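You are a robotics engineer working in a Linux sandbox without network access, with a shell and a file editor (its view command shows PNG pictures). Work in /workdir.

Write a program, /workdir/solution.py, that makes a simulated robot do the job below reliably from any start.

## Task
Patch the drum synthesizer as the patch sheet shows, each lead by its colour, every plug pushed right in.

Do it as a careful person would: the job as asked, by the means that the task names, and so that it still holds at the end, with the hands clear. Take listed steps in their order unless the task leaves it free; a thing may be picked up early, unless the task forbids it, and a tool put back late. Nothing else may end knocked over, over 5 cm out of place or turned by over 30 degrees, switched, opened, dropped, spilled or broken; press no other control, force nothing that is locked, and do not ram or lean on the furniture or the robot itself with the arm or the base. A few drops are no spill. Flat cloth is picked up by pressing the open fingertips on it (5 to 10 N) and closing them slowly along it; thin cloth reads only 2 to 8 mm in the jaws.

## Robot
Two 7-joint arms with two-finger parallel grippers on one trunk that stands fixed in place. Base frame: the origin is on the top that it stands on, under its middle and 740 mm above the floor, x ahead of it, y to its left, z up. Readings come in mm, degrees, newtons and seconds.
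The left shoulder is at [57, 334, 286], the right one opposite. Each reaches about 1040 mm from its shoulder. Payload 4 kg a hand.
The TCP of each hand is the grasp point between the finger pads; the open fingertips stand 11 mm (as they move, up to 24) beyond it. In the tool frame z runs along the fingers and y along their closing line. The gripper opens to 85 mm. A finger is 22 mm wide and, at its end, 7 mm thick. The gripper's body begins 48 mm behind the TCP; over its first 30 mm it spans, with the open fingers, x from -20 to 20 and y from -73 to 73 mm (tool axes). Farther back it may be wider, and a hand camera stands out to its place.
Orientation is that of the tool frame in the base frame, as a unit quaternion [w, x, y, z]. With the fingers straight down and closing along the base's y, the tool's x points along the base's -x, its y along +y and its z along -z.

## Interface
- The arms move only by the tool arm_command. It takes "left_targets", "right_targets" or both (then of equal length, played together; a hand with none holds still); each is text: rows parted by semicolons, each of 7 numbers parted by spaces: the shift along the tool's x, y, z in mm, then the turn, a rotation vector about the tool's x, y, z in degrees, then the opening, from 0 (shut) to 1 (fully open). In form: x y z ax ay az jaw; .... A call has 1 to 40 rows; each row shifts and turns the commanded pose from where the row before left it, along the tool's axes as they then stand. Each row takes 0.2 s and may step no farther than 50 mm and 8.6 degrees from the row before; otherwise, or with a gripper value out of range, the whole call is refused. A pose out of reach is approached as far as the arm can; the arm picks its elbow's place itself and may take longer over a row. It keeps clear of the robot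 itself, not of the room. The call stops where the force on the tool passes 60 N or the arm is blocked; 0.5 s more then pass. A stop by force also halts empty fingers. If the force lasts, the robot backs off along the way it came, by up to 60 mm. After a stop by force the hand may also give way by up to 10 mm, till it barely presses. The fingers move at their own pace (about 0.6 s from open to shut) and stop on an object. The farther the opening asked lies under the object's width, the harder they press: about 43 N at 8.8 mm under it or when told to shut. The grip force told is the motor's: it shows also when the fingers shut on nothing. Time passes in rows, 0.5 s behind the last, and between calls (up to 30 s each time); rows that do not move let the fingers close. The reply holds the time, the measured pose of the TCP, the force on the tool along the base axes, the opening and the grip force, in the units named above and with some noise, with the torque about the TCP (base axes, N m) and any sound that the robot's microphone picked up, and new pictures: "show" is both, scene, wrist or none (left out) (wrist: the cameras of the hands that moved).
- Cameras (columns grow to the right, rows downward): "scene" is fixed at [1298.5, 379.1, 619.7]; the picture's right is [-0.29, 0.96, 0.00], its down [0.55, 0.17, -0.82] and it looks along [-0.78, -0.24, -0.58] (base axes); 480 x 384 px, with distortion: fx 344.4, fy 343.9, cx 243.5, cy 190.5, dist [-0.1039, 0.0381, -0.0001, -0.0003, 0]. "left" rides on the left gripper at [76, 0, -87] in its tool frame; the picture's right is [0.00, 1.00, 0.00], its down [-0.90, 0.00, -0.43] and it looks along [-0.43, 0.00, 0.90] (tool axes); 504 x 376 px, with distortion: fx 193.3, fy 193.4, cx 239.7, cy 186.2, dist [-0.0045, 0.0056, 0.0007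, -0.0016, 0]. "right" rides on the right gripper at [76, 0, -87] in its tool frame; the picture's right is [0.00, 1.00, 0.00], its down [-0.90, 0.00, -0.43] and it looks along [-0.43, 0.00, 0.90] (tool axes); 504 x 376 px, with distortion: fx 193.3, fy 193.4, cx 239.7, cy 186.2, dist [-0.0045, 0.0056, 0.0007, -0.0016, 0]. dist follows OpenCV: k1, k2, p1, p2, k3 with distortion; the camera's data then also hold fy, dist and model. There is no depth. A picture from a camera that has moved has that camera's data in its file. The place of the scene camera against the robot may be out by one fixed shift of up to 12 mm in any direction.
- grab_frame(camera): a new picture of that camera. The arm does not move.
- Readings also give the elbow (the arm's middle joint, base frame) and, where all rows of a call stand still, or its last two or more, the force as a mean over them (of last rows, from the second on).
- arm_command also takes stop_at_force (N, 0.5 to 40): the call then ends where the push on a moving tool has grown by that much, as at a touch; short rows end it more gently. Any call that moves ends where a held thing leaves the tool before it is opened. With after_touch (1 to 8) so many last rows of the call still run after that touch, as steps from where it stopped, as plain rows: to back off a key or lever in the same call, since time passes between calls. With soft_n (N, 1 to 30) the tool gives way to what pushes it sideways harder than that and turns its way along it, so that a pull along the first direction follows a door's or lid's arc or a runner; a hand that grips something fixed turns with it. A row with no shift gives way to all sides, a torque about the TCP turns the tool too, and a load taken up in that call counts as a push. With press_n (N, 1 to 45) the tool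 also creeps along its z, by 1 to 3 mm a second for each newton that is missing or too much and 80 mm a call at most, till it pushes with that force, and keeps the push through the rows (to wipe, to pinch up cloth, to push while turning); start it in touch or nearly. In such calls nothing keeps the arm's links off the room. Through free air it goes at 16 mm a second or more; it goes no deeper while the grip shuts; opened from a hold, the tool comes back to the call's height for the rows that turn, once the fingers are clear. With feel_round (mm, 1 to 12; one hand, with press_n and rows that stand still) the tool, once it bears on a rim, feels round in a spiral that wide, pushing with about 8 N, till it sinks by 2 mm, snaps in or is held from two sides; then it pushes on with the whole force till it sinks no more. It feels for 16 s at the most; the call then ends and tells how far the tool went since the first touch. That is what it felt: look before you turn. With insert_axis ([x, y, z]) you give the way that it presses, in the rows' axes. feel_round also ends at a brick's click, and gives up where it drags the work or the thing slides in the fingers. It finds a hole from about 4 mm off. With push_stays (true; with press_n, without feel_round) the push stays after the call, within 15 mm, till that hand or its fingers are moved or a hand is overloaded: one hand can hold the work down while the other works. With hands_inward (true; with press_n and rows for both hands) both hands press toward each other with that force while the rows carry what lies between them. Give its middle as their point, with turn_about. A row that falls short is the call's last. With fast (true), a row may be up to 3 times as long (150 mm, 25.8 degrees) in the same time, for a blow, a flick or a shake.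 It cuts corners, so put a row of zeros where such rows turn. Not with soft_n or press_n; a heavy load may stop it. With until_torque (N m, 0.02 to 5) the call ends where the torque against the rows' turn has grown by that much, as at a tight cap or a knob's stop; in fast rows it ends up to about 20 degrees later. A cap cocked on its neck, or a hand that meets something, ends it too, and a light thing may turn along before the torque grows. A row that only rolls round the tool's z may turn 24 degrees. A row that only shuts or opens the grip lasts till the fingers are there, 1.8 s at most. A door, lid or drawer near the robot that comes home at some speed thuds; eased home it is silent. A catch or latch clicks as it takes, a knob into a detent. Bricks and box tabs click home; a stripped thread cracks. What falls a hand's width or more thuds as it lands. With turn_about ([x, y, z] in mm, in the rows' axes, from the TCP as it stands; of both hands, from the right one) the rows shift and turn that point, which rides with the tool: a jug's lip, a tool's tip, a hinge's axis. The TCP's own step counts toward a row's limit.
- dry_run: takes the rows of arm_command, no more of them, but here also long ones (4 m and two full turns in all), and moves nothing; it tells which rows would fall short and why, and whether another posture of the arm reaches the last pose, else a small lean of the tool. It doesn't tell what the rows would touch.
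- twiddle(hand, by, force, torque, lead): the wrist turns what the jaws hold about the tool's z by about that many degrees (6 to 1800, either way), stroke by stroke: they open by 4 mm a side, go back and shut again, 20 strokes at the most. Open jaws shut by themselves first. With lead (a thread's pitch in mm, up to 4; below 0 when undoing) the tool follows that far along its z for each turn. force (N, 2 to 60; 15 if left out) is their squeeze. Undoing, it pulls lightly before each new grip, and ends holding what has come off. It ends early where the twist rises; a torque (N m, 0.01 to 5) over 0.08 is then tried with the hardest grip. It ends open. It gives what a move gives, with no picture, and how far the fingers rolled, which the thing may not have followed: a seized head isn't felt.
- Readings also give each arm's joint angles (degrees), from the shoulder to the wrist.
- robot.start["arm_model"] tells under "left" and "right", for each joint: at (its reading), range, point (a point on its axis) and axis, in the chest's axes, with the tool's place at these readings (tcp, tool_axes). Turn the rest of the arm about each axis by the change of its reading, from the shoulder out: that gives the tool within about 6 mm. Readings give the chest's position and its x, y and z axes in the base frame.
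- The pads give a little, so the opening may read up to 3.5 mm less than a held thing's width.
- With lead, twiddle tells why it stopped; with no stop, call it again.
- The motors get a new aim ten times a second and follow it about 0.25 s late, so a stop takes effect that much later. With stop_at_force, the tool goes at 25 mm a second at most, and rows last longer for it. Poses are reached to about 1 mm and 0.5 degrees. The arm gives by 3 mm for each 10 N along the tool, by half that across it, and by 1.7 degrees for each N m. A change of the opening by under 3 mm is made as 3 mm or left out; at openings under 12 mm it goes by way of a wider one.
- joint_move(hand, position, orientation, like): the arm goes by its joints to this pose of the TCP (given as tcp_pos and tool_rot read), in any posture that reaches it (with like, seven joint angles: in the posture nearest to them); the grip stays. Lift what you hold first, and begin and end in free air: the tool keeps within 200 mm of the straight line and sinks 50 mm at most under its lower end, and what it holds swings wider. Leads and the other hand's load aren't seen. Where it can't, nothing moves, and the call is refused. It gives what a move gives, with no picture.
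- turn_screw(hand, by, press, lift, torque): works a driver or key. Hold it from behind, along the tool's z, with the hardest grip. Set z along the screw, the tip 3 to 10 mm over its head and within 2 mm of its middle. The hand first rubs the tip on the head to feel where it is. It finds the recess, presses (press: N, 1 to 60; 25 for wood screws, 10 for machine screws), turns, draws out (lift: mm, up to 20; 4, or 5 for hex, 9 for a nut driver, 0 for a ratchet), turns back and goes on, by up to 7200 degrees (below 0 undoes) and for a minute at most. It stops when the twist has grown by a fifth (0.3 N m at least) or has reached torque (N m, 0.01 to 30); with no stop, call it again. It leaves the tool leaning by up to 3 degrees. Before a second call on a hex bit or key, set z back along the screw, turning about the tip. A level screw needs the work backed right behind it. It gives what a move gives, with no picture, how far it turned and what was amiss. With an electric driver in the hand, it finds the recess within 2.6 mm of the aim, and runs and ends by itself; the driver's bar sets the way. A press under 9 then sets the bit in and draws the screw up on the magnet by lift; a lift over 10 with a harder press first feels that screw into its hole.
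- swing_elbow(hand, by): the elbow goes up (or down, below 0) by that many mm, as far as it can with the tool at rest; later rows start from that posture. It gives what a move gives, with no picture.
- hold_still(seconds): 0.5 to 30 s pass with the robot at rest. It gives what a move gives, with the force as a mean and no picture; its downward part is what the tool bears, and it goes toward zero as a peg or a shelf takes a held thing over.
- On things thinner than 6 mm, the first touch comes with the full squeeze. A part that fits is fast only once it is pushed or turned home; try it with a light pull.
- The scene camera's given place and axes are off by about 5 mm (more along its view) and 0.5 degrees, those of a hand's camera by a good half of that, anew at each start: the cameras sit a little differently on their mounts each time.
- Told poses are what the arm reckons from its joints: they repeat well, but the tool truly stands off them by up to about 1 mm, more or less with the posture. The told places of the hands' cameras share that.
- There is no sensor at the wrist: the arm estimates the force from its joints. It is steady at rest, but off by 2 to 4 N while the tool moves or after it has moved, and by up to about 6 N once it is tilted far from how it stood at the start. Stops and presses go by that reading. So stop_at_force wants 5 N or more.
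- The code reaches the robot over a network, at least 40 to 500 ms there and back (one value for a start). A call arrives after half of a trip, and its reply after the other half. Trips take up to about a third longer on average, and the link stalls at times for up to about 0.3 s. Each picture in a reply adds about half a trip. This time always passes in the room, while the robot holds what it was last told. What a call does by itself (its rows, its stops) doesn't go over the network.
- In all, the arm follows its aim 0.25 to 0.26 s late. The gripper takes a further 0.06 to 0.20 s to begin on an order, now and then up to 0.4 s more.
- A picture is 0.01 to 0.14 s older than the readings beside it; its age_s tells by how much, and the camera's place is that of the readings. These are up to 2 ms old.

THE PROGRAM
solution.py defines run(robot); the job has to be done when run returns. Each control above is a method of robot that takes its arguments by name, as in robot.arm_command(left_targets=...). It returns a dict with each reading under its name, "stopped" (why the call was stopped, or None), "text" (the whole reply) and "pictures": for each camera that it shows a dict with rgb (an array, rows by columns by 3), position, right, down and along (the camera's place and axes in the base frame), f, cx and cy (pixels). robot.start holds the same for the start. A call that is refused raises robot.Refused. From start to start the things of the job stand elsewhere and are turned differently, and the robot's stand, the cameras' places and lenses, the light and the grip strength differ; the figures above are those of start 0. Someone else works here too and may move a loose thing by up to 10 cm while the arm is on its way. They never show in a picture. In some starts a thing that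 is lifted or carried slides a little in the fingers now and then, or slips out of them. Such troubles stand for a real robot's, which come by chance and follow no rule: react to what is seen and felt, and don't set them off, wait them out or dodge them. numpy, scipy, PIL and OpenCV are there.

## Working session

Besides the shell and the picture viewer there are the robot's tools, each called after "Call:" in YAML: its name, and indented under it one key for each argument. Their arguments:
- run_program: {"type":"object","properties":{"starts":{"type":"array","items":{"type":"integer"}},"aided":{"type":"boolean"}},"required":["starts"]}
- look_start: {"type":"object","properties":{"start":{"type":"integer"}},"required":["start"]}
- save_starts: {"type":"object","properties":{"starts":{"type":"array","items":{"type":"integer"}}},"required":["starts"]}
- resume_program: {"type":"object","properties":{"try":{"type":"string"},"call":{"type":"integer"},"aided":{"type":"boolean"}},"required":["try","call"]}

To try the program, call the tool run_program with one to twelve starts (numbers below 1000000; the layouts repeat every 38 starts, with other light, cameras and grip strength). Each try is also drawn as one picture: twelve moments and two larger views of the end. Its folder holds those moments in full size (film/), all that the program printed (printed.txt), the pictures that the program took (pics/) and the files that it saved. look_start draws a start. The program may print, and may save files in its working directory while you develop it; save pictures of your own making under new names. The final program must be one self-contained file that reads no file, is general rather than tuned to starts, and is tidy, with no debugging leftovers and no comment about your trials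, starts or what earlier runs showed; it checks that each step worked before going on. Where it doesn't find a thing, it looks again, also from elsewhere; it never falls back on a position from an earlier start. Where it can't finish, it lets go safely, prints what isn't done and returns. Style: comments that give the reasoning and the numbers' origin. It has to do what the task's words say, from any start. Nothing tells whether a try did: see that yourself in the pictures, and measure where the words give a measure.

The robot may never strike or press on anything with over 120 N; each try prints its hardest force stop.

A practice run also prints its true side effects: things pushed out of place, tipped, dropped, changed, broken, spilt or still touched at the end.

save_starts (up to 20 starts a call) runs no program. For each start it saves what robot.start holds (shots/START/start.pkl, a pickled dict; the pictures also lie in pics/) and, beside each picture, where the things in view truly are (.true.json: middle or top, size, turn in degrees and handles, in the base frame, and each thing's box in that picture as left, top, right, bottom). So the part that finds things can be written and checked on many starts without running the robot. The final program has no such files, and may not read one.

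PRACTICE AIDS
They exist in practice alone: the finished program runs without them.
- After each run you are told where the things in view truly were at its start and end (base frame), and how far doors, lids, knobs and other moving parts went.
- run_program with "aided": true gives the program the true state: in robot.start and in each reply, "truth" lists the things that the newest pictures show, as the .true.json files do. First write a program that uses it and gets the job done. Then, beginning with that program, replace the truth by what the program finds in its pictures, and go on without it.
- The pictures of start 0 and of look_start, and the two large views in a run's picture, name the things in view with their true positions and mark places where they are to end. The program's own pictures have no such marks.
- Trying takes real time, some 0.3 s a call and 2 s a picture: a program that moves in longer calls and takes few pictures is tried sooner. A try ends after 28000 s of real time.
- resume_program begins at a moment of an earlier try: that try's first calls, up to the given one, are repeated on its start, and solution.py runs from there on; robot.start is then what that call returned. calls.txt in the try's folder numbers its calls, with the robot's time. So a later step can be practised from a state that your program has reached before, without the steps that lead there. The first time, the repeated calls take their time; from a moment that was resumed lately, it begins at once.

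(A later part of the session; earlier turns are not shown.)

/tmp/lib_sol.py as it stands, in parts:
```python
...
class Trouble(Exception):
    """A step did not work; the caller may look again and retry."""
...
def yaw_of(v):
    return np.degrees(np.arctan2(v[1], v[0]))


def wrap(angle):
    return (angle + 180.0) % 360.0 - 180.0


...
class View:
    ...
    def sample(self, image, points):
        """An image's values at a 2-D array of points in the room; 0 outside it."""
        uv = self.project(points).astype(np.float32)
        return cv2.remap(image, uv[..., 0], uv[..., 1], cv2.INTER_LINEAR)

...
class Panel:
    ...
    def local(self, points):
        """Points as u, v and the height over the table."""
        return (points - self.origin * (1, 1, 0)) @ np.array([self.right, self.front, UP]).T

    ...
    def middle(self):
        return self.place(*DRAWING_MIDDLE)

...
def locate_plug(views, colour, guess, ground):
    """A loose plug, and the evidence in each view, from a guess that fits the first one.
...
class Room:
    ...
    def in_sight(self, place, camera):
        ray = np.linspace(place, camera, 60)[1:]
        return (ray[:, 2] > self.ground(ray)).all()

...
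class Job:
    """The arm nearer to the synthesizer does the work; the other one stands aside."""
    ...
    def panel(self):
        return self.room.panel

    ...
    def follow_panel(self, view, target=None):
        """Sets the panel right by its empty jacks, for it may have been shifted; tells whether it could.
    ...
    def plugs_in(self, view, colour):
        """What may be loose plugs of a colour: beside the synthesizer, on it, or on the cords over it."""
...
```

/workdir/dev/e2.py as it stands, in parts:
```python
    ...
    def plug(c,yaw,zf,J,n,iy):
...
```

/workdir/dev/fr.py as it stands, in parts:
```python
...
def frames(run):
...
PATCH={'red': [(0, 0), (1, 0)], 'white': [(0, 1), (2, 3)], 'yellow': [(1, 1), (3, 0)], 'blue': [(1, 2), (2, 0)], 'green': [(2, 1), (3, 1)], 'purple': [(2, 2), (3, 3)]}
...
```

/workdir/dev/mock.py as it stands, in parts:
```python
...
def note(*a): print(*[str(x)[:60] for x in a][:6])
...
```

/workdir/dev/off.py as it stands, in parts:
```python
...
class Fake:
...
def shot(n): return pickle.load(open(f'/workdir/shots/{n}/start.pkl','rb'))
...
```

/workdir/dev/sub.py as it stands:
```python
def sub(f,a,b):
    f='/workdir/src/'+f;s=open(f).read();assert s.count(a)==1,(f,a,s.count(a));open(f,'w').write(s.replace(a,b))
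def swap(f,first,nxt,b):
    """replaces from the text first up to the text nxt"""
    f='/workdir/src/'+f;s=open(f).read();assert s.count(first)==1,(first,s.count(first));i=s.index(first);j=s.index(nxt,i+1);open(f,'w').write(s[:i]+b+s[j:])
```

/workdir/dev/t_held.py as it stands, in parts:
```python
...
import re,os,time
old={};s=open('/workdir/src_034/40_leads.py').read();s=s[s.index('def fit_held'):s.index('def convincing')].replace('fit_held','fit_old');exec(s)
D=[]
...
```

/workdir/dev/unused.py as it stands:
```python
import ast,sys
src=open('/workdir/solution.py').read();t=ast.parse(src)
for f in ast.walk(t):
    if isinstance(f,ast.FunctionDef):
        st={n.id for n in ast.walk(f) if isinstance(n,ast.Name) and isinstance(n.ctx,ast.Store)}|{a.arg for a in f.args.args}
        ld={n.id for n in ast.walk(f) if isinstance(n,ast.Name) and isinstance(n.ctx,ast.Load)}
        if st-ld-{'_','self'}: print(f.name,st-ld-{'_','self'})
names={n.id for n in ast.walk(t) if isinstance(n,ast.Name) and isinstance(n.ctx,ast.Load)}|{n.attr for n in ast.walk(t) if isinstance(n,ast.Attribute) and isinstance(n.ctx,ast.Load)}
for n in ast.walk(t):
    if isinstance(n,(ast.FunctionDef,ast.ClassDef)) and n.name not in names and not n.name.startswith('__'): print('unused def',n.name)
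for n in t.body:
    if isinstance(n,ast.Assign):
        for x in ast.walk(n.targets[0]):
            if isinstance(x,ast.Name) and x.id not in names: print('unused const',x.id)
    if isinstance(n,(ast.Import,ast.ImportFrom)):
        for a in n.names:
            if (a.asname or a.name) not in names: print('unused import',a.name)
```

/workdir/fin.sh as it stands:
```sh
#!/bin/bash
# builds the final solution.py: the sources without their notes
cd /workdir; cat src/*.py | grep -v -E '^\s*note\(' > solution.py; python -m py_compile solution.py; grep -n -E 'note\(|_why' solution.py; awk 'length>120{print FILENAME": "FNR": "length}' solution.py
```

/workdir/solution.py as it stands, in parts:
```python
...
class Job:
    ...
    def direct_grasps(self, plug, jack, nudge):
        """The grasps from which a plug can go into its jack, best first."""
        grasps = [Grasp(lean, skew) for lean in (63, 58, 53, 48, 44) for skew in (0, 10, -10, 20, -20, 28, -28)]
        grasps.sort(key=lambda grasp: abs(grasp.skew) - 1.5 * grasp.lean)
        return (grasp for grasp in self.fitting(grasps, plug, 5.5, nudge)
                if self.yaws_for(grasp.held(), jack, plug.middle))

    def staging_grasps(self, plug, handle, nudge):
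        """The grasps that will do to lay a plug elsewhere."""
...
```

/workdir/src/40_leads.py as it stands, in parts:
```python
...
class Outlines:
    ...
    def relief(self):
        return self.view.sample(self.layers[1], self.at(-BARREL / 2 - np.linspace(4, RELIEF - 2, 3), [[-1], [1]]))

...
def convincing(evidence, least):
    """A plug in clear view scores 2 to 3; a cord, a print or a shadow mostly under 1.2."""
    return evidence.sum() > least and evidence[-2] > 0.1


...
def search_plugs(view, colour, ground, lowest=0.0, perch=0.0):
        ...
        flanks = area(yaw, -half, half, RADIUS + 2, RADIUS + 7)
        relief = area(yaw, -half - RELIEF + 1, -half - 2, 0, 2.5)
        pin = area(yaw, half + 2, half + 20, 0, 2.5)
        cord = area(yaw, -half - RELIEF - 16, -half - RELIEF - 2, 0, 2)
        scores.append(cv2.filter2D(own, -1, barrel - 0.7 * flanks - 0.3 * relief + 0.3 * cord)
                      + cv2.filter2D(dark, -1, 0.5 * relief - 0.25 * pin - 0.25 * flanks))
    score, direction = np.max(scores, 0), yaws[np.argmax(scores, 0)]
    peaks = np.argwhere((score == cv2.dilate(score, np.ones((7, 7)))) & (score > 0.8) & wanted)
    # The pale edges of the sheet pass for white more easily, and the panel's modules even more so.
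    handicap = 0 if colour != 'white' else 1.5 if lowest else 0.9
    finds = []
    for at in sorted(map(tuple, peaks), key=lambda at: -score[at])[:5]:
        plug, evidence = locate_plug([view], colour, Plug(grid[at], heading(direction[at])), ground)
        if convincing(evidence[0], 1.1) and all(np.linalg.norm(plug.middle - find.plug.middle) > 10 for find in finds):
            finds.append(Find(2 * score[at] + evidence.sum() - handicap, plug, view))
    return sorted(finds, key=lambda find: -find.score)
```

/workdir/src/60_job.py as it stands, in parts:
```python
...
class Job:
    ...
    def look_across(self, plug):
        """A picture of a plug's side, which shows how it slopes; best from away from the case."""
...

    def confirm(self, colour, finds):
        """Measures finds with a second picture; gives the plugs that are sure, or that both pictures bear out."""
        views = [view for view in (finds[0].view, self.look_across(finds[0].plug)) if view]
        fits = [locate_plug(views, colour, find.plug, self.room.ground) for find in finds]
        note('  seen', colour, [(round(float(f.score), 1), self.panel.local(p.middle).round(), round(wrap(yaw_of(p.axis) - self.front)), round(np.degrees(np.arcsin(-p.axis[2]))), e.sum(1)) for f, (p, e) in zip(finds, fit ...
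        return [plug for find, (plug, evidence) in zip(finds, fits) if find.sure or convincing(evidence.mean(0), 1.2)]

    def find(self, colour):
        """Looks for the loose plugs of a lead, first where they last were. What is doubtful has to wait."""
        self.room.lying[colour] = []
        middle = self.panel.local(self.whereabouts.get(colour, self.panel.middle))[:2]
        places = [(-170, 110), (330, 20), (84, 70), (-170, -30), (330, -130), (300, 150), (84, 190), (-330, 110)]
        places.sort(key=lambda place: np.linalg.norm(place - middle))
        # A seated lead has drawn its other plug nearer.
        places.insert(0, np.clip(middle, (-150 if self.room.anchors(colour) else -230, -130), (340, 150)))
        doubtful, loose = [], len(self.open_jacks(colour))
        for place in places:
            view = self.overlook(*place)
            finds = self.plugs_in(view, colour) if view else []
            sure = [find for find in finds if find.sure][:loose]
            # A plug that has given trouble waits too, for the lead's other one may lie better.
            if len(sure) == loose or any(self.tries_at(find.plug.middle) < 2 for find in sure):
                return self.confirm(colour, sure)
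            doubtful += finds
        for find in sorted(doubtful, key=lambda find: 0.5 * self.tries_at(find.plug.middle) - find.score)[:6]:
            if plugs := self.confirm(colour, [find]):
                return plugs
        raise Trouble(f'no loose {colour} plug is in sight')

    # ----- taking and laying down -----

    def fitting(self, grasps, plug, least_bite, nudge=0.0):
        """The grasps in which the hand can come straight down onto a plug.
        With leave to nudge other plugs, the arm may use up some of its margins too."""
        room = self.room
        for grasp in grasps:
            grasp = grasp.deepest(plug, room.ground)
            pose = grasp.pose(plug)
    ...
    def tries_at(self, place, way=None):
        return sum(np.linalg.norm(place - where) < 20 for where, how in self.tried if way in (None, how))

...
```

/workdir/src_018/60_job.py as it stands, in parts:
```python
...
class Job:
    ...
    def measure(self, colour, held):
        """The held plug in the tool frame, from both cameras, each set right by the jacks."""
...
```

```bash
cd /workdir/dev; cat > t_perch2.py <<'E'
from fr import *
import time
G,view,room,C=frames('034_start1063')
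T=np.array([565,221,107.])
room.seated={j:c for c,J in PATCH.items() for j in J if j!=(0,1)}
j=Job.__new__(Job);j.room=room;j.patch=PATCH
j.follow_panel(view(1297))
def s(p): return (p.middle-T).round().tolist(),round(float(yaw_of(p.axis))),round(float(np.degrees(np.arcsin(-p.axis[2]))))
V=[view(i) for i in (1215,1220,1226,1236,1243,1256,1262,1275,1288)]
print([room.panel.local(v.position).round().tolist() for v in V])
F=[f for v in V for f in j.plugs_in(v,'white')];print(len(F))
for f in sorted(F,key=lambda f:-f.score)[:16]:
    O=[v for v in V if v.position is not f.view.position and v.sample(v.seen,f.plug.middle[None,None])[0,0]>0.5 and room.in_sight(f.plug.middle,v.position)]
    O.sort(key=lambda v:np.linalg.norm(v.position-f.plug.middle));t=time.time()
    p,e=locate_plug([f.view]+O[:3],'white',f.plug,room.ground)
    print('%.1f'%f.score,s(f.plug),'->',s(p),e.sum(1),'%.1fs'%(time.time()-t))
E
time python t_perch2.py
```

```text
[[18.0, -7.0, 276.0], [86.0, 28.0, 276.0], [87.0, 149.0, 276.0], [-168.0, -72.0, 277.0], [-169.0, 68.0, 277.0], [301.0, 108.0, 276.0], [331.0, -23.0, 277.0], [-328.0, 67.0, 276.0], [332.0, -173.0, 276.0]]
38
4.5 ([-7.0, -6.0, -8.0], 134, 7) -> ([1.0, -0.0, -0.0], 150, 19) [2.6 1.9 2.7] 1.8s
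4.4 ([2.0, 1.0, -2.0], 152, 17) -> ([1.0, -0.0, -0.0], 150, 19) [2.7 1.9 2.6] 1.8s
3.2 ([-100.0, -70.0, -4.0], 53, -5) -> ([-94.0, -29.0, -39.0], 65, 2) [1.7 0.8 1.  0.6] 2.4s
3.2 ([2.0, 3.0, -8.0], 153, 11) -> ([1.0, -0.0, -0.0], 150, 19) [1.9 2.7 2.6] 1.8s
3.2 ([39.0, -8.0, -17.0], -26, 0) -> ([28.0, -24.0, 11.0], -40, -18) [1.3 1.4 1.4] 1.8s
3.0 ([-2.0, -121.0, -8.0], 133, 0) -> ([-11.0, -128.0, -16.0], 136, 0) [2.  0.7 0.7 0.8] 2.3s
3.0 ([-121.0, -93.0, -17.0], -125, -8) -> ([-111.0, -67.0, -38.0], -117, -5) [1.9 0.3 0.9] 1.8s
2.6 ([134.0, -105.0, -37.0], -128, 8) -> ([135.0, -104.0, -38.0], -127, 6) [1.4 0.3 0.7] 1.8s
2.6 ([25.0, -151.0, -9.0], -57, 12) -> ([8.0, -162.0, -25.0], -82, 25) [1.5 0.7 0.5 0.5] 2.3s
2.6 ([-152.0, -82.0, 5.0], -142, -12) -> ([-119.0, -54.0, -39.0], -143, 2) [1.  1.4] 1.2s
2.5 ([-126.0, -144.0, 4.0], 40, -20) -> ([-117.0, -112.0, -31.0], 48, -14) [0.7 0.7 1.6 0.7] 2.4s
2.5 ([10.0, -126.0, -33.0], 88, 14) -> ([-5.0, -124.0, -11.0], 114, -13) [ 1.   0.6 -0.1  1.4] 2.4s
2.5 ([-74.0, -65.0, -16.0], 136, 3) -> ([-78.0, -70.0, -20.0], 147, 12) [1.8 0.  0.2 1.5] 2.4s
2.5 ([7.0, 16.0, -35.0], 66, 11) -> ([0.0, -3.0, 3.0], 72, 31) [1.2 1.1 0.8 0.6] 2.4s
2.5 ([-118.0, -55.0, -35.0], -146, 12) -> ([-119.0, -55.0, -39.0], -145, 1) [1.3 1.  1.1 0.7] 2.4s
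2.5 ([17.0, -139.0, -10.0], 12, 11) -> ([22.0, -135.0, -17.0], 25, -4) [1.5 0.6 1.4 0.4] 2.4s
real	0m58.127s
user	0m57.387s
sys	0m0.815s
```

```bash
cd /workdir/dev; python - <<'E'
from sub import *
sub('40_leads.py',"""    # The pale edges of the sheet pass for white more easily, and the panel's modules even more so.
    handicap = 0 if colour != 'white' else 1.5 if lowest else 0.9""","""    # The pale edges of the sheet pass for white easily, the panel's modules more so, and most beside a dark relief.
    handicap = 0 if colour != 'white' else 2.3 if perch else 1.5 if lowest else 0.9""")
swap('60_job.py','    def confirm','    def find(','''    def measure(self, colour, finds):
        """Takes a second picture of finds; gives each as a plug, with the evidence in both pictures."""
        views = [view for view in (finds[0].view, self.look_across(finds[0].plug)) if view]
        fits = [locate_plug(views, colour, find.plug, self.room.ground) for find in finds]
        note('  seen', colour, [(round(float(f.score), 1), self.panel.local(p.middle).round(), round(wrap(yaw_of(p.axis) - self.front)), round(np.degrees(np.arcsin(-p.axis[2]))), e.sum(1)) for f, (p, e) in zip(finds, fits)])
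        return fits

    def likeliest(self, colour, finds):
        """Of doubtful finds, the plug that a second picture bears out best; nothing but a plug scores 2 there."""
        merit, best = -np.inf, None
        for find in sorted(finds, key=lambda find: 0.5 * self.tries_at(find.plug.middle) - find.score)[:6]:
            plug, evidence = self.measure(colour, [find])[0]
            worth = evidence[1:].sum() - 0.25 * self.tries_at(plug.middle)
            if worth > merit and (find.sure or convincing(evidence.mean(0), 1.2)):
                merit, best = worth, plug
            if merit > 2:
                break
        if best is None:
            raise Trouble(f'no loose {colour} plug is in sight')
        return best

''')
swap('60_job.py','                return self.confirm(colour, sure)','    # ----- taking and laying down','''                return [plug for plug, _ in self.measure(colour, sure)]
            doubtful += finds
        return [self.likeliest(colour, doubtful)]

''')
E
grep -n confirm *.py ../src/*; cat mock.py | head -80; python mock.py | tail -1
```

```text
"""kinematic mock for shaking out exceptions: perception replaced by made-up plugs"""
exec(open('/workdir/dev/off.py').read())
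def note(*a): print(*[str(x)[:60] for x in a][:6])
def _why():
    import sys;return sys.exc_info()[1]
st=shot(0)
class Mock:
    class Refused(Exception): pass
    def __init__(s): s.start=st;s.rd={k:v for k,v in st.items() if k.startswith(('left','right'))};s.t=0
    def out(s,**k): return dict(s.rd,text='',stopped=None,**k)
    def dry_run(s,**k): return {'text':'ok'}
    def arm_command(s,**k):
        n='left' if 'left_targets' in k else 'right'
        p=np.array(s.rd[n+'_tcp_pos'],float);R=Rotation.from_quat(s.rd[n+'_tool_rot'],scalar_first=True).as_matrix()
        rows=np.array([r.split() for r in k[n+'_targets'].split(';')],float);assert len(rows)<=40
        for r in rows:
            assert np.linalg.norm(r[:3])<=50 and np.linalg.norm(r[3:6])<=8.6,r
            p=p+R@r[:3];R=R@turn(r[3:6]);s.t+=max(0.2,np.linalg.norm(r[:3])/25 if 'stop_at_force' in k else 0)
        s.t+=0.5
        if 'feel_round' in k: p[2]-=20
        elif 'press_n' in k: p[2]=61+28+24
        if k.get('stop_at_force') and rows[0,2]>1.5 and abs(rows[-1,6]*85-10.5)<.1: p[2]=61+28+24
        if len(rows)==5 and rows[0,6]==0 and not k.get('stop_at_force') and abs(R[2,2])>.99: p[2]=61+28+24
        s.rd[n+'_tcp_pos']=p;s.rd[n+'_tool_rot']=Rotation.from_matrix(R).as_quat(scalar_first=True);s.rd[n+'_gripper_width']=rows[-1,6]*85 or 14
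        s.rd[n+'_joint angles']=[20,0,0,0,0,0,0]
        return dict(s.out(),stopped='it sank' if 'feel_round' in k else None)
    def joint_move(s,hand,position,orientation,like): s.rd[hand+'_tcp_pos']=position;s.rd[hand+'_tool_rot']=orientation;return s.out()
    def hold_still(s,**k): return s.out()
    def swing_elbow(s,**k): return s.out()
    def grab_frame(s,camera): return s.out(pictures=st['pictures'])
m=Mock();j=Job(m);j.find_panel(View('scene',st['pictures']['scene']));P=j.panel
j.room.sheet=Sheet(P.place(-200,-270,165),P.yaw,30)
j.patch={'red':[(0,0),(1,0)],'blue':[(1,2),(2,0)],'yellow':[(1,1),(3,0)],'green':[(2,1),(3,1)],'white':[(0,1),(2,3)],'purple':[(2,2),(3,3)]}
S={'red':[[269,-134],[287,-191]],'white':[[390,64],[415,9]],'yellow':[[-276,145],[-238,99]],'blue':[[-87,99],[-125,145]],'green':[[-162,99],[-200,145]],'purple':[[-351,145],[-313,99]]}
def mk(u,v,a=0): p=P.place(u,v);return Plug(np.r_[p[:2],j.room.ground(p)+7],heading(j.front+a))
def search_plugs(view,c,g,lo=0): return [Find(5,p,view) for p in ([mk(*x) for x in S[c]] if not j.room.anchors(c) else [mk(-135,60,-70) if S[c][0][0]<0 else mk(303,-139,114)])]
def fit_plug(views,c,g,*a): return g,np.ones((len(views),8))
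fit_held=lambda v,c,g:g
j.follow_panel=lambda *a:True;adjust=lambda p,s:(p,0,0)
j.take_stock();j.work();print(len(j.home),m.t,j.shortfalls())
12 1543.3676280343848 []
```

```bash
cd /workdir/dev; cat > t_perch3.py <<'E'
from fr import *
G,view,room,C=frames('034_start1063')
room.seated={j:c for c,J in PATCH.items() for j in J if j!=(0,1)}
j=Job(Fake(shot(1063%38)));j.room=room;j.patch=PATCH
print(j.hand.shoulder)
j.follow_panel(view(1297))
V=[view(i) for i in (1215,1220,1226,1236,1243,1256,1262,1275,1288)]
F=[f for v in V for f in j.plugs_in(v,'white')];print([round(float(f.score),1) for f in sorted(F,key=lambda f:-f.score)[:8]])
j.look_across=lambda p: view(1304)
p=j.likeliest('white',F);print(p)
print('direct',[list(j.direct_grasps(p,(0,1),n))[:3] for n in (0,2.5)])
print('barrel',[list(j.staging_grasps(p,'barrel',n))[:3] for n in (0,3)])
E
python t_perch3.py; cd ..; ./fin.sh; python dev/unused.py; md5sum solution.py; cp -r src src_035
```

```text
[ 58.9 335.2 285.7]
[3.7, 3.6, 2.6, 2.5, 2.4, 2.4, 2.4, 2.4]
Plug(middle=array([565.8, 221.8, 108.3]), axis=array([-0.8,  0.5, -0.4]))
direct [[Grasp(lean=53, skew=0, flipped=False, handle='barrel', bite=np.float64(9.0)), Grasp(lean=48, skew=0, flipped=False, handle='barrel', bite=np.float64(9.0)), Grasp(lean=53, skew=-10, flipped=False, handle='barrel', bite=np.float64(9.0))], [Grasp(lean=53, skew=0, flipped=False, handle='barrel', bite=np.float64(9.0)), Grasp(lean=48, skew=0, flipped=False, handle='barrel', bite=np.float64(9.0)), Grasp(lean=53, skew=-10, flipped=False, handle='barrel', bite=np.float64(9.0))]]
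barrel [[Grasp(lean=20, skew=0, flipped=False, handle='barrel', bite=np.float64(9.0)), Grasp(lean=20, skew=0, flipped=True, handle='barrel', bite=np.float64(9.0)), Grasp(lean=0, skew=0, flipped=False, handle='barrel', bite=np.float64(9.0))], [Grasp(lean=20, skew=0, flipped=False, handle='barrel', bite=np.float64(9.0)), Grasp(lean=20, skew=0, flipped=True, handle='barrel', bite=np.float64(9.0)), Grasp(lean=0, skew=0, flipped=False, handle='barrel', bite=np.float64(9.0))]]
unused def run
e2ceb8fef0736ab10eb2477fe995d997  solution.py
```

Call:
run_program:
  starts: [1026,1027,1028,1029,1030,1031,1032,1033,1034,1035,1036,1037]

```text
start 1026: the program ran to its end; ended at 2106 s after 978 calls; force stops 1, the hardest at 60 N; side effects: none; picture: runs/035_start1026/film.png
truly, at the start (base frame, mm): synth lead middle [455.0, 479.0, 3.0]; synth lead plug middle [593.0, 407.0, 7.0], turned 69.0 degrees; synth lead plug middle [564.0, 459.0, 7.0], turned 69.0 degrees; synth lead middle [424.0, 43.0, 14.0]; synth lead plug middle [524.0, -75.0, 18.0], turned 47.0 degrees; synth lead plug middle [517.0, -15.0, 18.0], turned 47.0 degrees; synth lead middle [321.0, -66.0, 14.0]; synth lead plug middle [422.0, -184.0, 18.0], turned 47.0 degrees; synth lead plug middle [414.0, -125.0, 18.0], turned 47.0 degrees; synth lead middle [372.0, -11.0, 14.0]; synth lead plug middle [473.0, -129.0, 18.0], turned 47.0 degrees; synth lead plug middle [465.0, -70.0, 18.0], turned 47.0 degrees; synth lead middle [690.0, 449.0, 3.0]; synth lead plug middle [817.0, 359.0, 7.0], turned 61.0 degrees; synth lead plug middle [795.0, 415.0, 7.0], turned 61.0 degrees; synth lead middle [269.0, -120.0, 14.0]
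truly, at the end (base frame, mm): synth lead middle [501.0, 79.0, 108.0]; synth lead plug middle [535.0, 162.0, 65.0], turned -47.0 degrees; synth lead plug middle [497.0, 121.0, 65.0], turned -49.0 degrees; synth lead middle [651.0, 175.0, 89.0]; synth lead plug middle [573.0, 203.0, 65.0], turned -88.0 degrees; synth lead plug middle [602.0, 99.0, 65.0], turned -64.0 degrees; synth lead middle [565.0, 219.0, 95.0]; synth lead plug middle [612.0, 244.0, 65.0], turned -85.0 degrees; synth lead plug middle [569.0, 130.0, 65.0], turned -44.0 degrees; synth lead middle [587.0, 230.0, 95.0]; synth lead plug middle [645.0, 212.0, 65.0], turned -119.0 degrees; synth lead plug middle [607.0, 171.0, 65.0], turned -30.0 degrees; synth lead middle [588.0, 84.0, 106.0]; synth lead plug middle [530.0, 90.0, 65.0], turned 22.0 degrees; synth lead plug middle [674.0, 108.0, 65.0], turned -41.0 degrees; synth lead middle [641.0, 200.0, 118.0]
Every lead is patched.

start 1027: the program ran to its end; ended at 2492 s after 1125 calls; force stops 1, the hardest at 60 N; side effects: none; picture: runs/035_start1027/film.png
truly, at the start (base frame, mm): synth lead middle [565.0, 473.0, 4.0]; synth lead plug middle [664.0, 346.0, 7.0], turned 43.0 degrees; synth lead plug middle [656.0, 421.0, 11.0], turned 43.0 degrees; synth lead middle [437.0, 59.0, 14.0]; synth lead plug middle [537.0, -60.0, 18.0], turned 46.0 degrees; synth lead plug middle [530.0, -1.0, 18.0], turned 46.0 degrees; synth lead middle [333.0, -49.0, 14.0]; synth lead plug middle [433.0, -168.0, 18.0], turned 46.0 degrees; synth lead plug middle [426.0, -109.0, 18.0], turned 46.0 degrees; synth lead middle [385.0, 5.0, 14.0]; synth lead plug middle [485.0, -114.0, 18.0], turned 46.0 degrees; synth lead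 plug middle [478.0, -55.0, 18.0], turned 46.0 degrees; synth lead middle [681.0, 442.0, 3.0]; synth lead plug middle [813.0, 367.0, 7.0], turned 69.0 degrees; synth lead plug middle [792.0, 417.0, 7.0], turned 67.0 degrees; synth lead middle [281.0, -103.0, 14.0]
truly, at the end (base frame, mm): synth lead middle [469.0, 195.0, 132.0]; synth lead plug middle [552.0, 178.0, 65.0], turned -50.0 degrees; synth lead plug middle [513.0, 138.0, 65.0], turned 100.0 degrees; synth lead middle [670.0, 181.0, 87.0]; synth lead plug middle [591.0, 219.0, 65.0], turned -84.0 degrees; synth lead plug middle [618.0, 115.0, 65.0], turned -78.0 degrees; synth lead middle [586.0, 235.0, 94.0]; synth lead plug middle [629.0, 259.0, 65.0], turned -101.0 degrees; synth lead plug middle [585.0, 147.0, 65.0], turned -43.0 degrees; synth lead middle [624.0, 252.0, 95.0]; synth lead plug middle [662.0, 227.0, 65.0], turned -123.0 degrees; synth lead plug middle [624.0, 187.0, 65.0], turned -36.0 degrees; synth lead middle [635.0, 150.0, 182.0]; synth lead plug middle [546.0, 106.0, 65.0], turned -18.0 degrees; synth lead plug middle [690.0, 123.0, 65.0], turned -48.0 degrees; synth lead middle [671.0, 225.0, 108.0]
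Setback at 2111 s: left hand out of reach, approached as far as the arm can: row 1 (row 1: joint 4, 6 at its end (1 is at the shoulder); short by 18.0 mm and 7.0 degrees).
Every lead is patched.

start 1028: the program ran to its end; ended at 2130 s after 884 calls; force stops 3, the hardest at 60 N; side effects: none; picture: runs/035_start1028/film.png
truly, at the start (base frame, mm): synth lead middle [540.0, 452.0, 3.0]; synth lead plug middle [664.0, 359.0, 7.0], turned 59.0 degrees; synth lead plug middle [644.0, 415.0, 7.0], turned 59.0 degrees; synth lead middle [419.0, 29.0, 14.0]; synth lead plug middle [520.0, -88.0, 18.0], turned 47.0 degrees; synth lead plug middle [512.0, -29.0, 18.0], turned 47.0 degrees; synth lead middle [317.0, -80.0, 14.0]; synth lead plug middle [418.0, -198.0, 18.0], turned 47.0 degrees; synth lead plug middle [410.0, -139.0, 18.0], turned 47.0 degrees; synth lead middle [368.0, -26.0, 14.0]; synth lead plug middle [469.0, -143.0, 18.0], turned 47.0 degrees; synth lead plug middle [461.0, -84.0, 18.0], turned 47.0 degrees; synth lead middle [588.0, 544.0, 3.0]; synth lead plug middle [703.0, 439.0, 7.0], turned 54.0 degrees; synth lead plug middle [688.0, 497.0, 7.0], turned 54.0 degrees; synth lead middle [265.0, -135.0, 14.0]
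truly, at the end (base frame, mm): synth lead middle [490.0, 79.0, 82.0]; synth lead plug middle [531.0, 150.0, 65.0], turned -46.0 degrees; synth lead plug middle [493.0, 109.0, 65.0], turned -71.0 degrees; synth lead middle [645.0, 139.0, 96.0]; synth lead plug middle [569.0, 191.0, 65.0], turned -83.0 degrees; synth lead plug middle [598.0, 87.0, 65.0], turned -62.0 degrees; synth lead middle [566.0, 191.0, 94.0]; synth lead plug middle [607.0, 232.0, 65.0], turned -159.0 degrees; synth lead plug middle [564.0, 119.0, 65.0], turned -56.0 degrees; synth lead middle [579.0, 213.0, 83.0]; synth lead plug middle [603.0, 160.0, 65.0], turned -44.0 degrees; synth lead plug middle [641.0, 201.0, 65.0], turned 164.0 degrees; synth lead middle [611.0, 130.0, 179.0]; synth lead plug middle [526.0, 78.0, 65.0], turned 1.0 degrees; synth lead plug middle [670.0, 97.0, 65.0], turned -35.0 degrees; synth lead middle [626.0, 177.0, 115.0]
Every lead is patched.

start 1029: the program ran to its end; ended at 2548 s after 1098 calls; force stops 1, the hardest at 60 N; side effects: none; picture: runs/035_start1029/film.png
truly, at the start (base frame, mm): synth lead middle [523.0, 461.0, 3.0]; synth lead plug middle [647.0, 367.0, 7.0], turned 59.0 degrees; synth lead plug middle [627.0, 423.0, 7.0], turned 59.0 degrees; synth lead middle [426.0, 53.0, 14.0]; synth lead plug middle [524.0, -66.0, 18.0], turned 46.0 degrees; synth lead plug middle [518.0, -7.0, 18.0], turned 46.0 degrees; synth lead middle [321.0, -54.0, 14.0]; synth lead plug middle [419.0, -174.0, 18.0], turned 46.0 degrees; synth lead plug middle [413.0, -115.0, 18.0], turned 46.0 degrees; synth lead middle [373.0, 0.0, 14.0]; synth lead plug middle [472.0, -120.0, 18.0], turned 46.0 degrees; synth lead plug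 middle [465.0, -61.0, 18.0], turned 46.0 degrees; synth lead middle [592.0, 531.0, 3.0]; synth lead plug middle [723.0, 448.0, 7.0], turned 64.0 degrees; synth lead plug middle [699.0, 502.0, 7.0], turned 64.0 degrees; synth lead middle [268.0, -108.0, 14.0]
truly, at the end (base frame, mm): synth lead middle [496.0, 108.0, 83.0]; synth lead plug middle [540.0, 172.0, 65.0], turned -51.0 degrees; synth lead plug middle [501.0, 132.0, 65.0], turned -42.0 degrees; synth lead middle [652.0, 185.0, 93.0]; synth lead plug middle [579.0, 212.0, 65.0], turned -77.0 degrees; synth lead plug middle [606.0, 108.0, 65.0], turned -77.0 degrees; synth lead middle [575.0, 225.0, 97.0]; synth lead plug middle [618.0, 252.0, 65.0], turned -106.0 degrees; synth lead plug middle [573.0, 140.0, 65.0], turned -53.0 degrees; synth lead middle [604.0, 248.0, 96.0]; synth lead plug middle [651.0, 220.0, 65.0], turned -117.0 degrees; synth lead plug middle [612.0, 180.0, 65.0], turned -43.0 degrees; synth lead middle [621.0, 159.0, 124.0]; synth lead plug middle [534.0, 99.0, 65.0], turned 135.0 degrees; synth lead plug middle [678.0, 116.0, 65.0], turned -54.0 degrees; synth lead middle [654.0, 214.0, 117.0]
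Every lead is patched.

start 1030: the program ran to its end; ended at 1713 s after 870 calls; force stops 2, the hardest at 71 N; side effects: none; picture: runs/035_start1030/film.png
truly, at the start (base frame, mm): synth lead middle [591.0, 543.0, 5.0]; synth lead plug middle [622.0, 389.0, 7.0], turned 17.0 degrees; synth lead plug middle [649.0, 449.0, 8.0], turned 18.0 degrees; synth lead middle [412.0, 37.0, 14.0]; synth lead plug middle [508.0, -85.0, 18.0], turned 45.0 degrees; synth lead plug middle [503.0, -25.0, 18.0], turned 44.0 degrees; synth lead middle [305.0, -67.0, 14.0]; synth lead plug middle [401.0, -190.0, 18.0], turned 45.0 degrees; synth lead plug middle [396.0, -130.0, 18.0], turned 44.0 degrees; synth lead middle [359.0, -15.0, 14.0]; synth lead plug middle [454.0, -137.0, 18.0], turned 45.0 degrees; synth lead plug middle [449.0, -78.0, 18.0], turned 44.0 degrees; synth lead middle [637.0, 468.0, 3.0]; synth lead plug middle [773.0, 393.0, 7.0], turned 67.0 degrees; synth lead plug middle [745.0, 446.0, 7.0], turned 67.0 degrees; synth lead middle [251.0, -120.0, 14.0]
truly, at the end (base frame, mm): synth lead middle [551.0, 86.0, 99.0]; synth lead plug middle [489.0, 114.0, 65.0], turned 144.0 degrees; synth lead plug middle [529.0, 153.0, 65.0], turned -48.0 degrees; synth lead middle [650.0, 152.0, 91.0]; synth lead plug middle [569.0, 192.0, 65.0], turned -89.0 degrees; synth lead plug middle [594.0, 87.0, 65.0], turned -64.0 degrees; synth lead middle [557.0, 209.0, 92.0]; synth lead plug middle [609.0, 231.0, 65.0], turned -83.0 degrees; synth lead plug middle [561.0, 120.0, 65.0], turned -53.0 degrees; synth lead middle [627.0, 230.0, 103.0]; synth lead plug middle [642.0, 198.0, 65.0], turned -103.0 degrees; synth lead plug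 middle [602.0, 159.0, 65.0], turned -55.0 degrees; synth lead middle [611.0, 126.0, 179.0]; synth lead plug middle [521.0, 81.0, 65.0], turned -1.0 degrees; synth lead plug middle [666.0, 93.0, 65.0], turned -52.0 degrees; synth lead middle [646.0, 194.0, 117.0]
Every lead is patched.

start 1031: the program ran to its end; ended at 2676 s after 1121 calls; force stops 1, the hardest at 60 N; side effects: none; picture: runs/035_start1031/film.png
truly, at the start (base frame, mm): synth lead middle [521.0, 453.0, 3.0]; synth lead plug middle [644.0, 359.0, 7.0], turned 59.0 degrees; synth lead plug middle [624.0, 415.0, 7.0], turned 59.0 degrees; synth lead middle [423.0, 40.0, 14.0]; synth lead plug middle [515.0, -86.0, 18.0], turned 42.0 degrees; synth lead plug middle [512.0, -26.0, 18.0], turned 42.0 degrees; synth lead middle [312.0, -61.0, 14.0]; synth lead plug middle [404.0, -187.0, 18.0], turned 42.0 degrees; synth lead plug middle [401.0, -127.0, 18.0], turned 42.0 degrees; synth lead middle [368.0, -11.0, 14.0]; synth lead plug middle [459.0, -136.0, 18.0], turned 42.0 degrees; synth lead plug middle [456.0, -77.0, 18.0], turned 42.0 degrees; synth lead middle [593.0, 591.0, 3.0]; synth lead plug middle [697.0, 475.0, 7.0], turned 48.0 degrees; synth lead plug middle [688.0, 534.0, 7.0], turned 48.0 degrees; synth lead middle [257.0, -112.0, 14.0]
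truly, at the end (base frame, mm): synth lead middle [462.0, 163.0, 84.0]; synth lead plug middle [544.0, 152.0, 65.0], turned -49.0 degrees; synth lead plug middle [503.0, 114.0, 65.0], turned -105.0 degrees; synth lead middle [663.0, 148.0, 88.0]; synth lead plug middle [586.0, 189.0, 65.0], turned -85.0 degrees; synth lead plug middle [606.0, 84.0, 65.0], turned -82.0 degrees; synth lead middle [574.0, 207.0, 94.0]; synth lead plug middle [628.0, 227.0, 65.0], turned -94.0 degrees; synth lead plug middle [575.0, 118.0, 65.0], turned -43.0 degrees; synth lead middle [622.0, 220.0, 96.0]; synth lead plug middle [658.0, 193.0, 65.0], turned -116.0 degrees; synth lead plug middle [617.0, 155.0, 65.0], turned -50.0 degrees; synth lead middle [625.0, 132.0, 118.0]; synth lead plug middle [534.0, 80.0, 65.0], turned 125.0 degrees; synth lead plug middle [679.0, 87.0, 65.0], turned -59.0 degrees; synth lead middle [659.0, 188.0, 118.0]
Every lead is patched.

start 1032: the program ran to its end; ended at 2332 s after 1105 calls; force stops 2, the hardest at 60 N; side effects: none; picture: runs/035_start1032/film.png
truly, at the start (base frame, mm): synth lead middle [548.0, 500.0, 3.0]; synth lead plug middle [648.0, 382.0, 7.0], turned 46.0 degrees; synth lead plug middle [641.0, 441.0, 7.0], turned 46.0 degrees; synth lead middle [446.0, 72.0, 14.0]; synth lead plug middle [539.0, -52.0, 18.0], turned 44.0 degrees; synth lead plug middle [535.0, 8.0, 18.0], turned 43.0 degrees; synth lead middle [337.0, -31.0, 14.0]; synth lead plug middle [430.0, -155.0, 18.0], turned 44.0 degrees; synth lead plug middle [426.0, -95.0, 18.0], turned 43.0 degrees; synth lead middle [391.0, 21.0, 14.0]; synth lead plug middle [485.0, -103.0, 18.0], turned 44.0 degrees; synth lead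 plug middle [481.0, -44.0, 18.0], turned 43.0 degrees; synth lead middle [605.0, 560.0, 3.0]; synth lead plug middle [712.0, 448.0, 7.0], turned 50.0 degrees; synth lead plug middle [702.0, 507.0, 7.0], turned 50.0 degrees; synth lead middle [282.0, -82.0, 14.0]
truly, at the end (base frame, mm): synth lead middle [586.0, 116.0, 96.0]; synth lead plug middle [524.0, 148.0, 65.0], turned 146.0 degrees; synth lead plug middle [565.0, 186.0, 65.0], turned -52.0 degrees; synth lead middle [682.0, 194.0, 84.0]; synth lead plug middle [605.0, 224.0, 65.0], turned -77.0 degrees; synth lead plug middle [628.0, 119.0, 65.0], turned -75.0 degrees; synth lead middle [592.0, 242.0, 94.0]; synth lead plug middle [646.0, 263.0, 65.0], turned -81.0 degrees; synth lead plug middle [596.0, 153.0, 65.0], turned -50.0 degrees; synth lead middle [629.0, 260.0, 96.0]; synth lead plug middle [678.0, 229.0, 65.0], turned -109.0 degrees; synth lead plug middle [637.0, 191.0, 65.0], turned -38.0 degrees; synth lead middle [646.0, 153.0, 182.0]; synth lead plug middle [555.0, 114.0, 65.0], turned -28.0 degrees; synth lead plug middle [700.0, 124.0, 65.0], turned -56.0 degrees; synth lead middle [679.0, 224.0, 119.0]
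Setback at 1389 s: there is no room for the hand.
Every lead is patched.

start 1033: the program ran to its end; ended at 2512 s after 1245 calls; force stops 2, the hardest at 60 N; side effects: none; picture: runs/035_start1033/film.png
truly, at the start (base frame, mm): synth lead middle [566.0, 545.0, 3.0]; synth lead plug middle [630.0, 404.0, 7.0], turned 31.0 degrees; synth lead plug middle [639.0, 463.0, 7.0], turned 31.0 degrees; synth lead middle [410.0, 33.0, 14.0]; synth lead plug middle [506.0, -89.0, 18.0], turned 45.0 degrees; synth lead plug middle [501.0, -30.0, 18.0], turned 44.0 degrees; synth lead middle [303.0, -72.0, 14.0]; synth lead plug middle [399.0, -194.0, 18.0], turned 45.0 degrees; synth lead plug middle [394.0, -135.0, 18.0], turned 44.0 degrees; synth lead middle [357.0, -20.0, 14.0]; synth lead plug middle [453.0, -142.0, 18.0], turned 45.0 degrees; synth lead plug middle [447.0, -82.0, 18.0], turned 44.0 degrees; synth lead middle [668.0, 554.0, 3.0]; synth lead plug middle [726.0, 410.0, 7.0], turned 28.0 degrees; synth lead plug middle [737.0, 468.0, 7.0], turned 28.0 degrees; synth lead middle [250.0, -124.0, 14.0]
truly, at the end (base frame, mm): synth lead middle [486.0, 88.0, 86.0]; synth lead plug middle [488.0, 110.0, 65.0], turned 128.0 degrees; synth lead plug middle [528.0, 149.0, 65.0], turned -57.0 degrees; synth lead middle [647.0, 157.0, 91.0]; synth lead plug middle [568.0, 188.0, 65.0], turned -86.0 degrees; synth lead plug middle [592.0, 83.0, 65.0], turned -66.0 degrees; synth lead middle [565.0, 201.0, 95.0]; synth lead plug middle [608.0, 227.0, 65.0], turned -109.0 degrees; synth lead plug middle [560.0, 116.0, 65.0], turned -56.0 degrees; synth lead middle [600.0, 221.0, 93.0]; synth lead plug middle [640.0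, 194.0, 65.0], turned -120.0 degrees; synth lead plug middle [600.0, 155.0, 65.0], turned -44.0 degrees; synth lead middle [606.0, 126.0, 178.0]; synth lead plug middle [520.0, 77.0, 65.0], turned -34.0 degrees; synth lead plug middle [665.0, 89.0, 65.0], turned -41.0 degrees; synth lead middle [643.0, 189.0, 121.0]
Setback at 966 s: there is no way to the jack.
Setback at 2000 s: the plug is not in the fingers.
Setback at 2226 s: the plug is not in the fingers.
Every lead is patched.

start 1034: the program ran to its end; ended at 1799 s after 910 calls; force stops 3, the hardest at 69 N; side effects: none; picture: runs/035_start1034/film.png
truly, at the start (base frame, mm): synth lead middle [591.0, 468.0, 3.0]; synth lead plug middle [683.0, 343.0, 7.0], turned 42.0 degrees; synth lead plug middle [680.0, 402.0, 7.0], turned 42.0 degrees; synth lead middle [420.0, 34.0, 14.0]; synth lead plug middle [518.0, -86.0, 18.0], turned 45.0 degrees; synth lead plug middle [512.0, -27.0, 18.0], turned 45.0 degrees; synth lead middle [314.0, -72.0, 14.0]; synth lead plug middle [412.0, -193.0, 18.0], turned 45.0 degrees; synth lead plug middle [406.0, -134.0, 18.0], turned 45.0 degrees; synth lead middle [368.0, -19.0, 14.0]; synth lead plug middle [465.0, -140.0, 18.0], turned 45.0 degrees; synth lead plug middle [459.0, -80.0, 18.0], turned 45.0 degrees; synth lead middle [615.0, 569.0, 3.0]; synth lead plug middle [712.0, 448.0, 7.0], turned 45.0 degrees; synth lead plug middle [706.0, 507.0, 7.0], turned 45.0 degrees; synth lead middle [262.0, -126.0, 14.0]
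truly, at the end (base frame, mm): synth lead middle [506.0, 77.0, 83.0]; synth lead plug middle [536.0, 151.0, 65.0], turned -49.0 degrees; synth lead plug middle [496.0, 112.0, 65.0], turned -74.0 degrees; synth lead middle [656.0, 145.0, 91.0]; synth lead plug middle [575.0, 191.0, 65.0], turned -86.0 degrees; synth lead plug middle [601.0, 87.0, 65.0], turned -62.0 degrees; synth lead middle [585.0, 165.0, 91.0]; synth lead plug middle [615.0, 231.0, 65.0], turned 87.0 degrees; synth lead plug middle [568.0, 119.0, 65.0], turned -65.0 degrees; synth lead middle [579.0, 178.0, 116.0]; synth lead plug middle [647.0, 199.0, 65.0], turned -106.0 degrees; synth lead plug middle [608.0, 159.0, 65.0], turned -48.0 degrees; synth lead middle [626.0, 142.0, 125.0]; synth lead plug middle [529.0, 79.0, 65.0], turned 128.0 degrees; synth lead plug middle [673.0, 94.0, 65.0], turned -51.0 degrees; synth lead middle [629.0, 162.0, 92.0]
Every lead is patched.

start 1035: the program ran to its end; ended at 37 s after 16 calls; force stops 0; side effects: none; picture: runs/035_start1035/film.png
truly, at the start (base frame, mm): synth lead middle [585.0, 469.0, 3.0]; synth lead plug middle [682.0, 348.0, 7.0], turned 45.0 degrees; synth lead plug middle [677.0, 407.0, 7.0], turned 45.0 degrees; synth lead middle [453.0, 67.0, 14.0]; synth lead plug middle [546.0, -58.0, 18.0], turned 43.0 degrees; synth lead plug middle [542.0, 2.0, 18.0], turned 43.0 degrees; synth lead middle [343.0, -35.0, 14.0]; synth lead plug middle [436.0, -160.0, 18.0], turned 43.0 degrees; synth lead plug middle [432.0, -101.0, 18.0], turned 43.0 degrees; synth lead middle [398.0, 16.0, 14.0]; synth lead plug middle [491.0, -109.0, 18.0], turned 43.0 degrees; synth lead plug middle [487.0, -50.0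, 18.0], turned 43.0 degrees; synth lead middle [578.0, 589.0, 3.0]; synth lead plug middle [672.0, 465.0, 7.0], turned 43.0 degrees; synth lead plug middle [668.0, 524.0, 7.0], turned 43.0 degrees; synth lead middle [288.0, -86.0, 14.0]
truly, at the end (base frame, mm): synth lead middle [585.0, 469.0, 3.0]; synth lead plug middle [682.0, 348.0, 7.0], turned 45.0 degrees; synth lead plug middle [677.0, 407.0, 7.0], turned 45.0 degrees; synth lead middle [453.0, 67.0, 14.0]; synth lead plug middle [546.0, -58.0, 18.0], turned 43.0 degrees; synth lead plug middle [542.0, 2.0, 18.0], turned 43.0 degrees; synth lead middle [343.0, -35.0, 14.0]; synth lead plug middle [436.0, -160.0, 18.0], turned 43.0 degrees; synth lead plug middle [432.0, -101.0, 18.0], turned 43.0 degrees; synth lead middle [398.0, 16.0, 14.0]; synth lead plug middle [491.0, -109.0, 18.0], turned 43.0 degrees; synth lead plug middle [487.0, -50.0, 18.0], turned 43.0 degrees; synth lead middle [578.0, 589.0, 3.0]; synth lead plug middle [672.0, 465.0, 7.0], turned 43.0 degrees; synth lead plug middle [668.0, 524.0, 7.0], turned 43.0 degrees; synth lead middle [288.0, -86.0, 14.0]
Nothing is patched: the synthesizer is out of reach.

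start 1036: the program ran to its end; ended at 1964 s after 908 calls; force stops 4, the hardest at 60 N; side effects: none; picture: runs/035_start1036/film.png
truly, at the start (base frame, mm): synth lead middle [592.0, 485.0, 4.0]; synth lead plug middle [670.0, 352.0, 7.0], turned 33.0 degrees; synth lead plug middle [687.0, 423.0, 7.0], turned 45.0 degrees; synth lead middle [431.0, 62.0, 14.0]; synth lead plug middle [526.0, -60.0, 18.0], turned 44.0 degrees; synth lead plug middle [521.0, -1.0, 18.0], turned 44.0 degrees; synth lead middle [323.0, -42.0, 14.0]; synth lead plug middle [418.0, -165.0, 18.0], turned 44.0 degrees; synth lead plug middle [413.0, -105.0, 18.0], turned 44.0 degrees; synth lead middle [377.0, 10.0, 14.0]; synth lead plug middle [472.0, -112.0, 18.0], turned 44.0 degrees; synth lead plug middle [467.0, -53.0, 18.0], turned 44.0 degrees; synth lead middle [691.0, 415.0, 4.0]; synth lead plug middle [828.0, 351.0, 7.0], turned 72.0 degrees; synth lead plug middle [803.0, 398.0, 7.0], turned 73.0 degrees; synth lead middle [269.0, -94.0, 14.0]
truly, at the end (base frame, mm): synth lead middle [547.0, 198.0, 108.0]; synth lead plug middle [549.0, 178.0, 65.0], turned -58.0 degrees; synth lead plug middle [508.0, 139.0, 65.0], turned -98.0 degrees; synth lead middle [668.0, 178.0, 89.0]; synth lead plug middle [589.0, 217.0, 65.0], turned -79.0 degrees; synth lead plug middle [613.0, 111.0, 65.0], turned -73.0 degrees; synth lead middle [585.0, 232.0, 108.0]; synth lead plug middle [629.0, 255.0, 65.0], turned -85.0 degrees; synth lead plug middle [581.0, 145.0, 65.0], turned -52.0 degrees; synth lead middle [615.0, 251.0, 99.0]; synth lead plug middle [661.0, 222.0, 65.0], turned -121.0 degrees; synth lead plug middle [621.0, 184.0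, 65.0], turned -39.0 degrees; synth lead middle [579.0, 148.0, 122.0]; synth lead plug middle [541.0, 105.0, 65.0], turned 17.0 degrees; synth lead plug middle [685.0, 117.0, 65.0], turned 126.0 degrees; synth lead middle [630.0, 180.0, 124.0]
Every lead is patched.

start 1037: the program ran to its end; ended at 2322 s after 1098 calls; force stops 2, the hardest at 61 N; side effects: none; picture: runs/035_start1037/film.png
truly, at the start (base frame, mm): synth lead middle [560.0, 467.0, 3.0]; synth lead plug middle [676.0, 365.0, 7.0], turned 55.0 degrees; synth lead plug middle [660.0, 423.0, 7.0], turned 55.0 degrees; synth lead middle [409.0, 31.0, 14.0]; synth lead plug middle [510.0, -87.0, 18.0], turned 47.0 degrees; synth lead plug middle [502.0, -28.0, 18.0], turned 47.0 degrees; synth lead middle [306.0, -78.0, 14.0]; synth lead plug middle [407.0, -197.0, 18.0], turned 47.0 degrees; synth lead plug middle [399.0, -137.0, 18.0], turned 47.0 degrees; synth lead middle [358.0, -24.0, 14.0]; synth lead plug middle [458.0, -142.0, 18.0], turned 47.0 degrees; synth lead plug middle [451.0, -83.0, 18.0], turned 47.0 degrees; synth lead middle [587.0, 553.0, 3.0]; synth lead plug middle [711.0, 459.0, 7.0], turned 59.0 degrees; synth lead plug middle [691.0, 515.0, 7.0], turned 59.0 degrees; synth lead middle [255.0, -133.0, 14.0]
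truly, at the end (base frame, mm): synth lead middle [484.0, 78.0, 83.0]; synth lead plug middle [521.0, 151.0, 65.0], turned -52.0 degrees; synth lead plug middle [483.0, 110.0, 65.0], turned -90.0 degrees; synth lead middle [633.0, 167.0, 84.0]; synth lead plug middle [560.0, 192.0, 65.0], turned -83.0 degrees; synth lead plug middle [588.0, 88.0, 65.0], turned -63.0 degrees; synth lead middle [541.0, 209.0, 98.0]; synth lead plug middle [598.0, 233.0, 65.0], turned -61.0 degrees; synth lead plug middle [555.0, 120.0, 65.0], turned -41.0 degrees; synth lead middle [585.0, 222.0, 87.0]; synth lead plug middle [632.0, 201.0, 65.0], turned -92.0 degrees; synth lead plug middle [593.0, 160.0, 65.0], turned -45.0 degrees; synth lead middle [596.0, 142.0, 111.0]; synth lead plug middle [516.0, 79.0, 65.0], turned 121.0 degrees; synth lead plug middle [660.0, 97.0, 65.0], turned -40.0 degrees; synth lead middle [627.0, 189.0, 106.0]
Every lead is patched.
```

```bash
cd /workdir; cut -c1-260 runs/035_start1035/calls.txt; ls runs/035_start1035/pics runs/035_start1035/film
```

```text
1 1.2 s arm_command
2 2.5 s arm_command
3 13.1 s arm_command
4 14.4 s arm_command
5 25.0 s joint_move
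6 25.2 s grab_frame
7 27.2 s arm_command
8 28.1 s arm_command
9 28.3 s grab_frame
10 31.1 s arm_command
11 32.3 s arm_command
12 33.4 s arm_command
13 33.6 s grab_frame
14 36.6 s arm_command
runs/035_start1035/film:
00_0s.png
01_13s.png
02_13s.png
03_25s.png
04_25s.png
05_28s.png
06_28s.png
07_33s.png
08_33s.png
09_34s.png
10_34s.png
11_37s.png

runs/035_start1035/pics:
000_left.json
000_left.png
000_right.json
000_right.png
000_scene.json
000_scene.png
008_left.json
008_left.png
011_scene.json
011_scene.png
017_scene.json
017_scene.png
```

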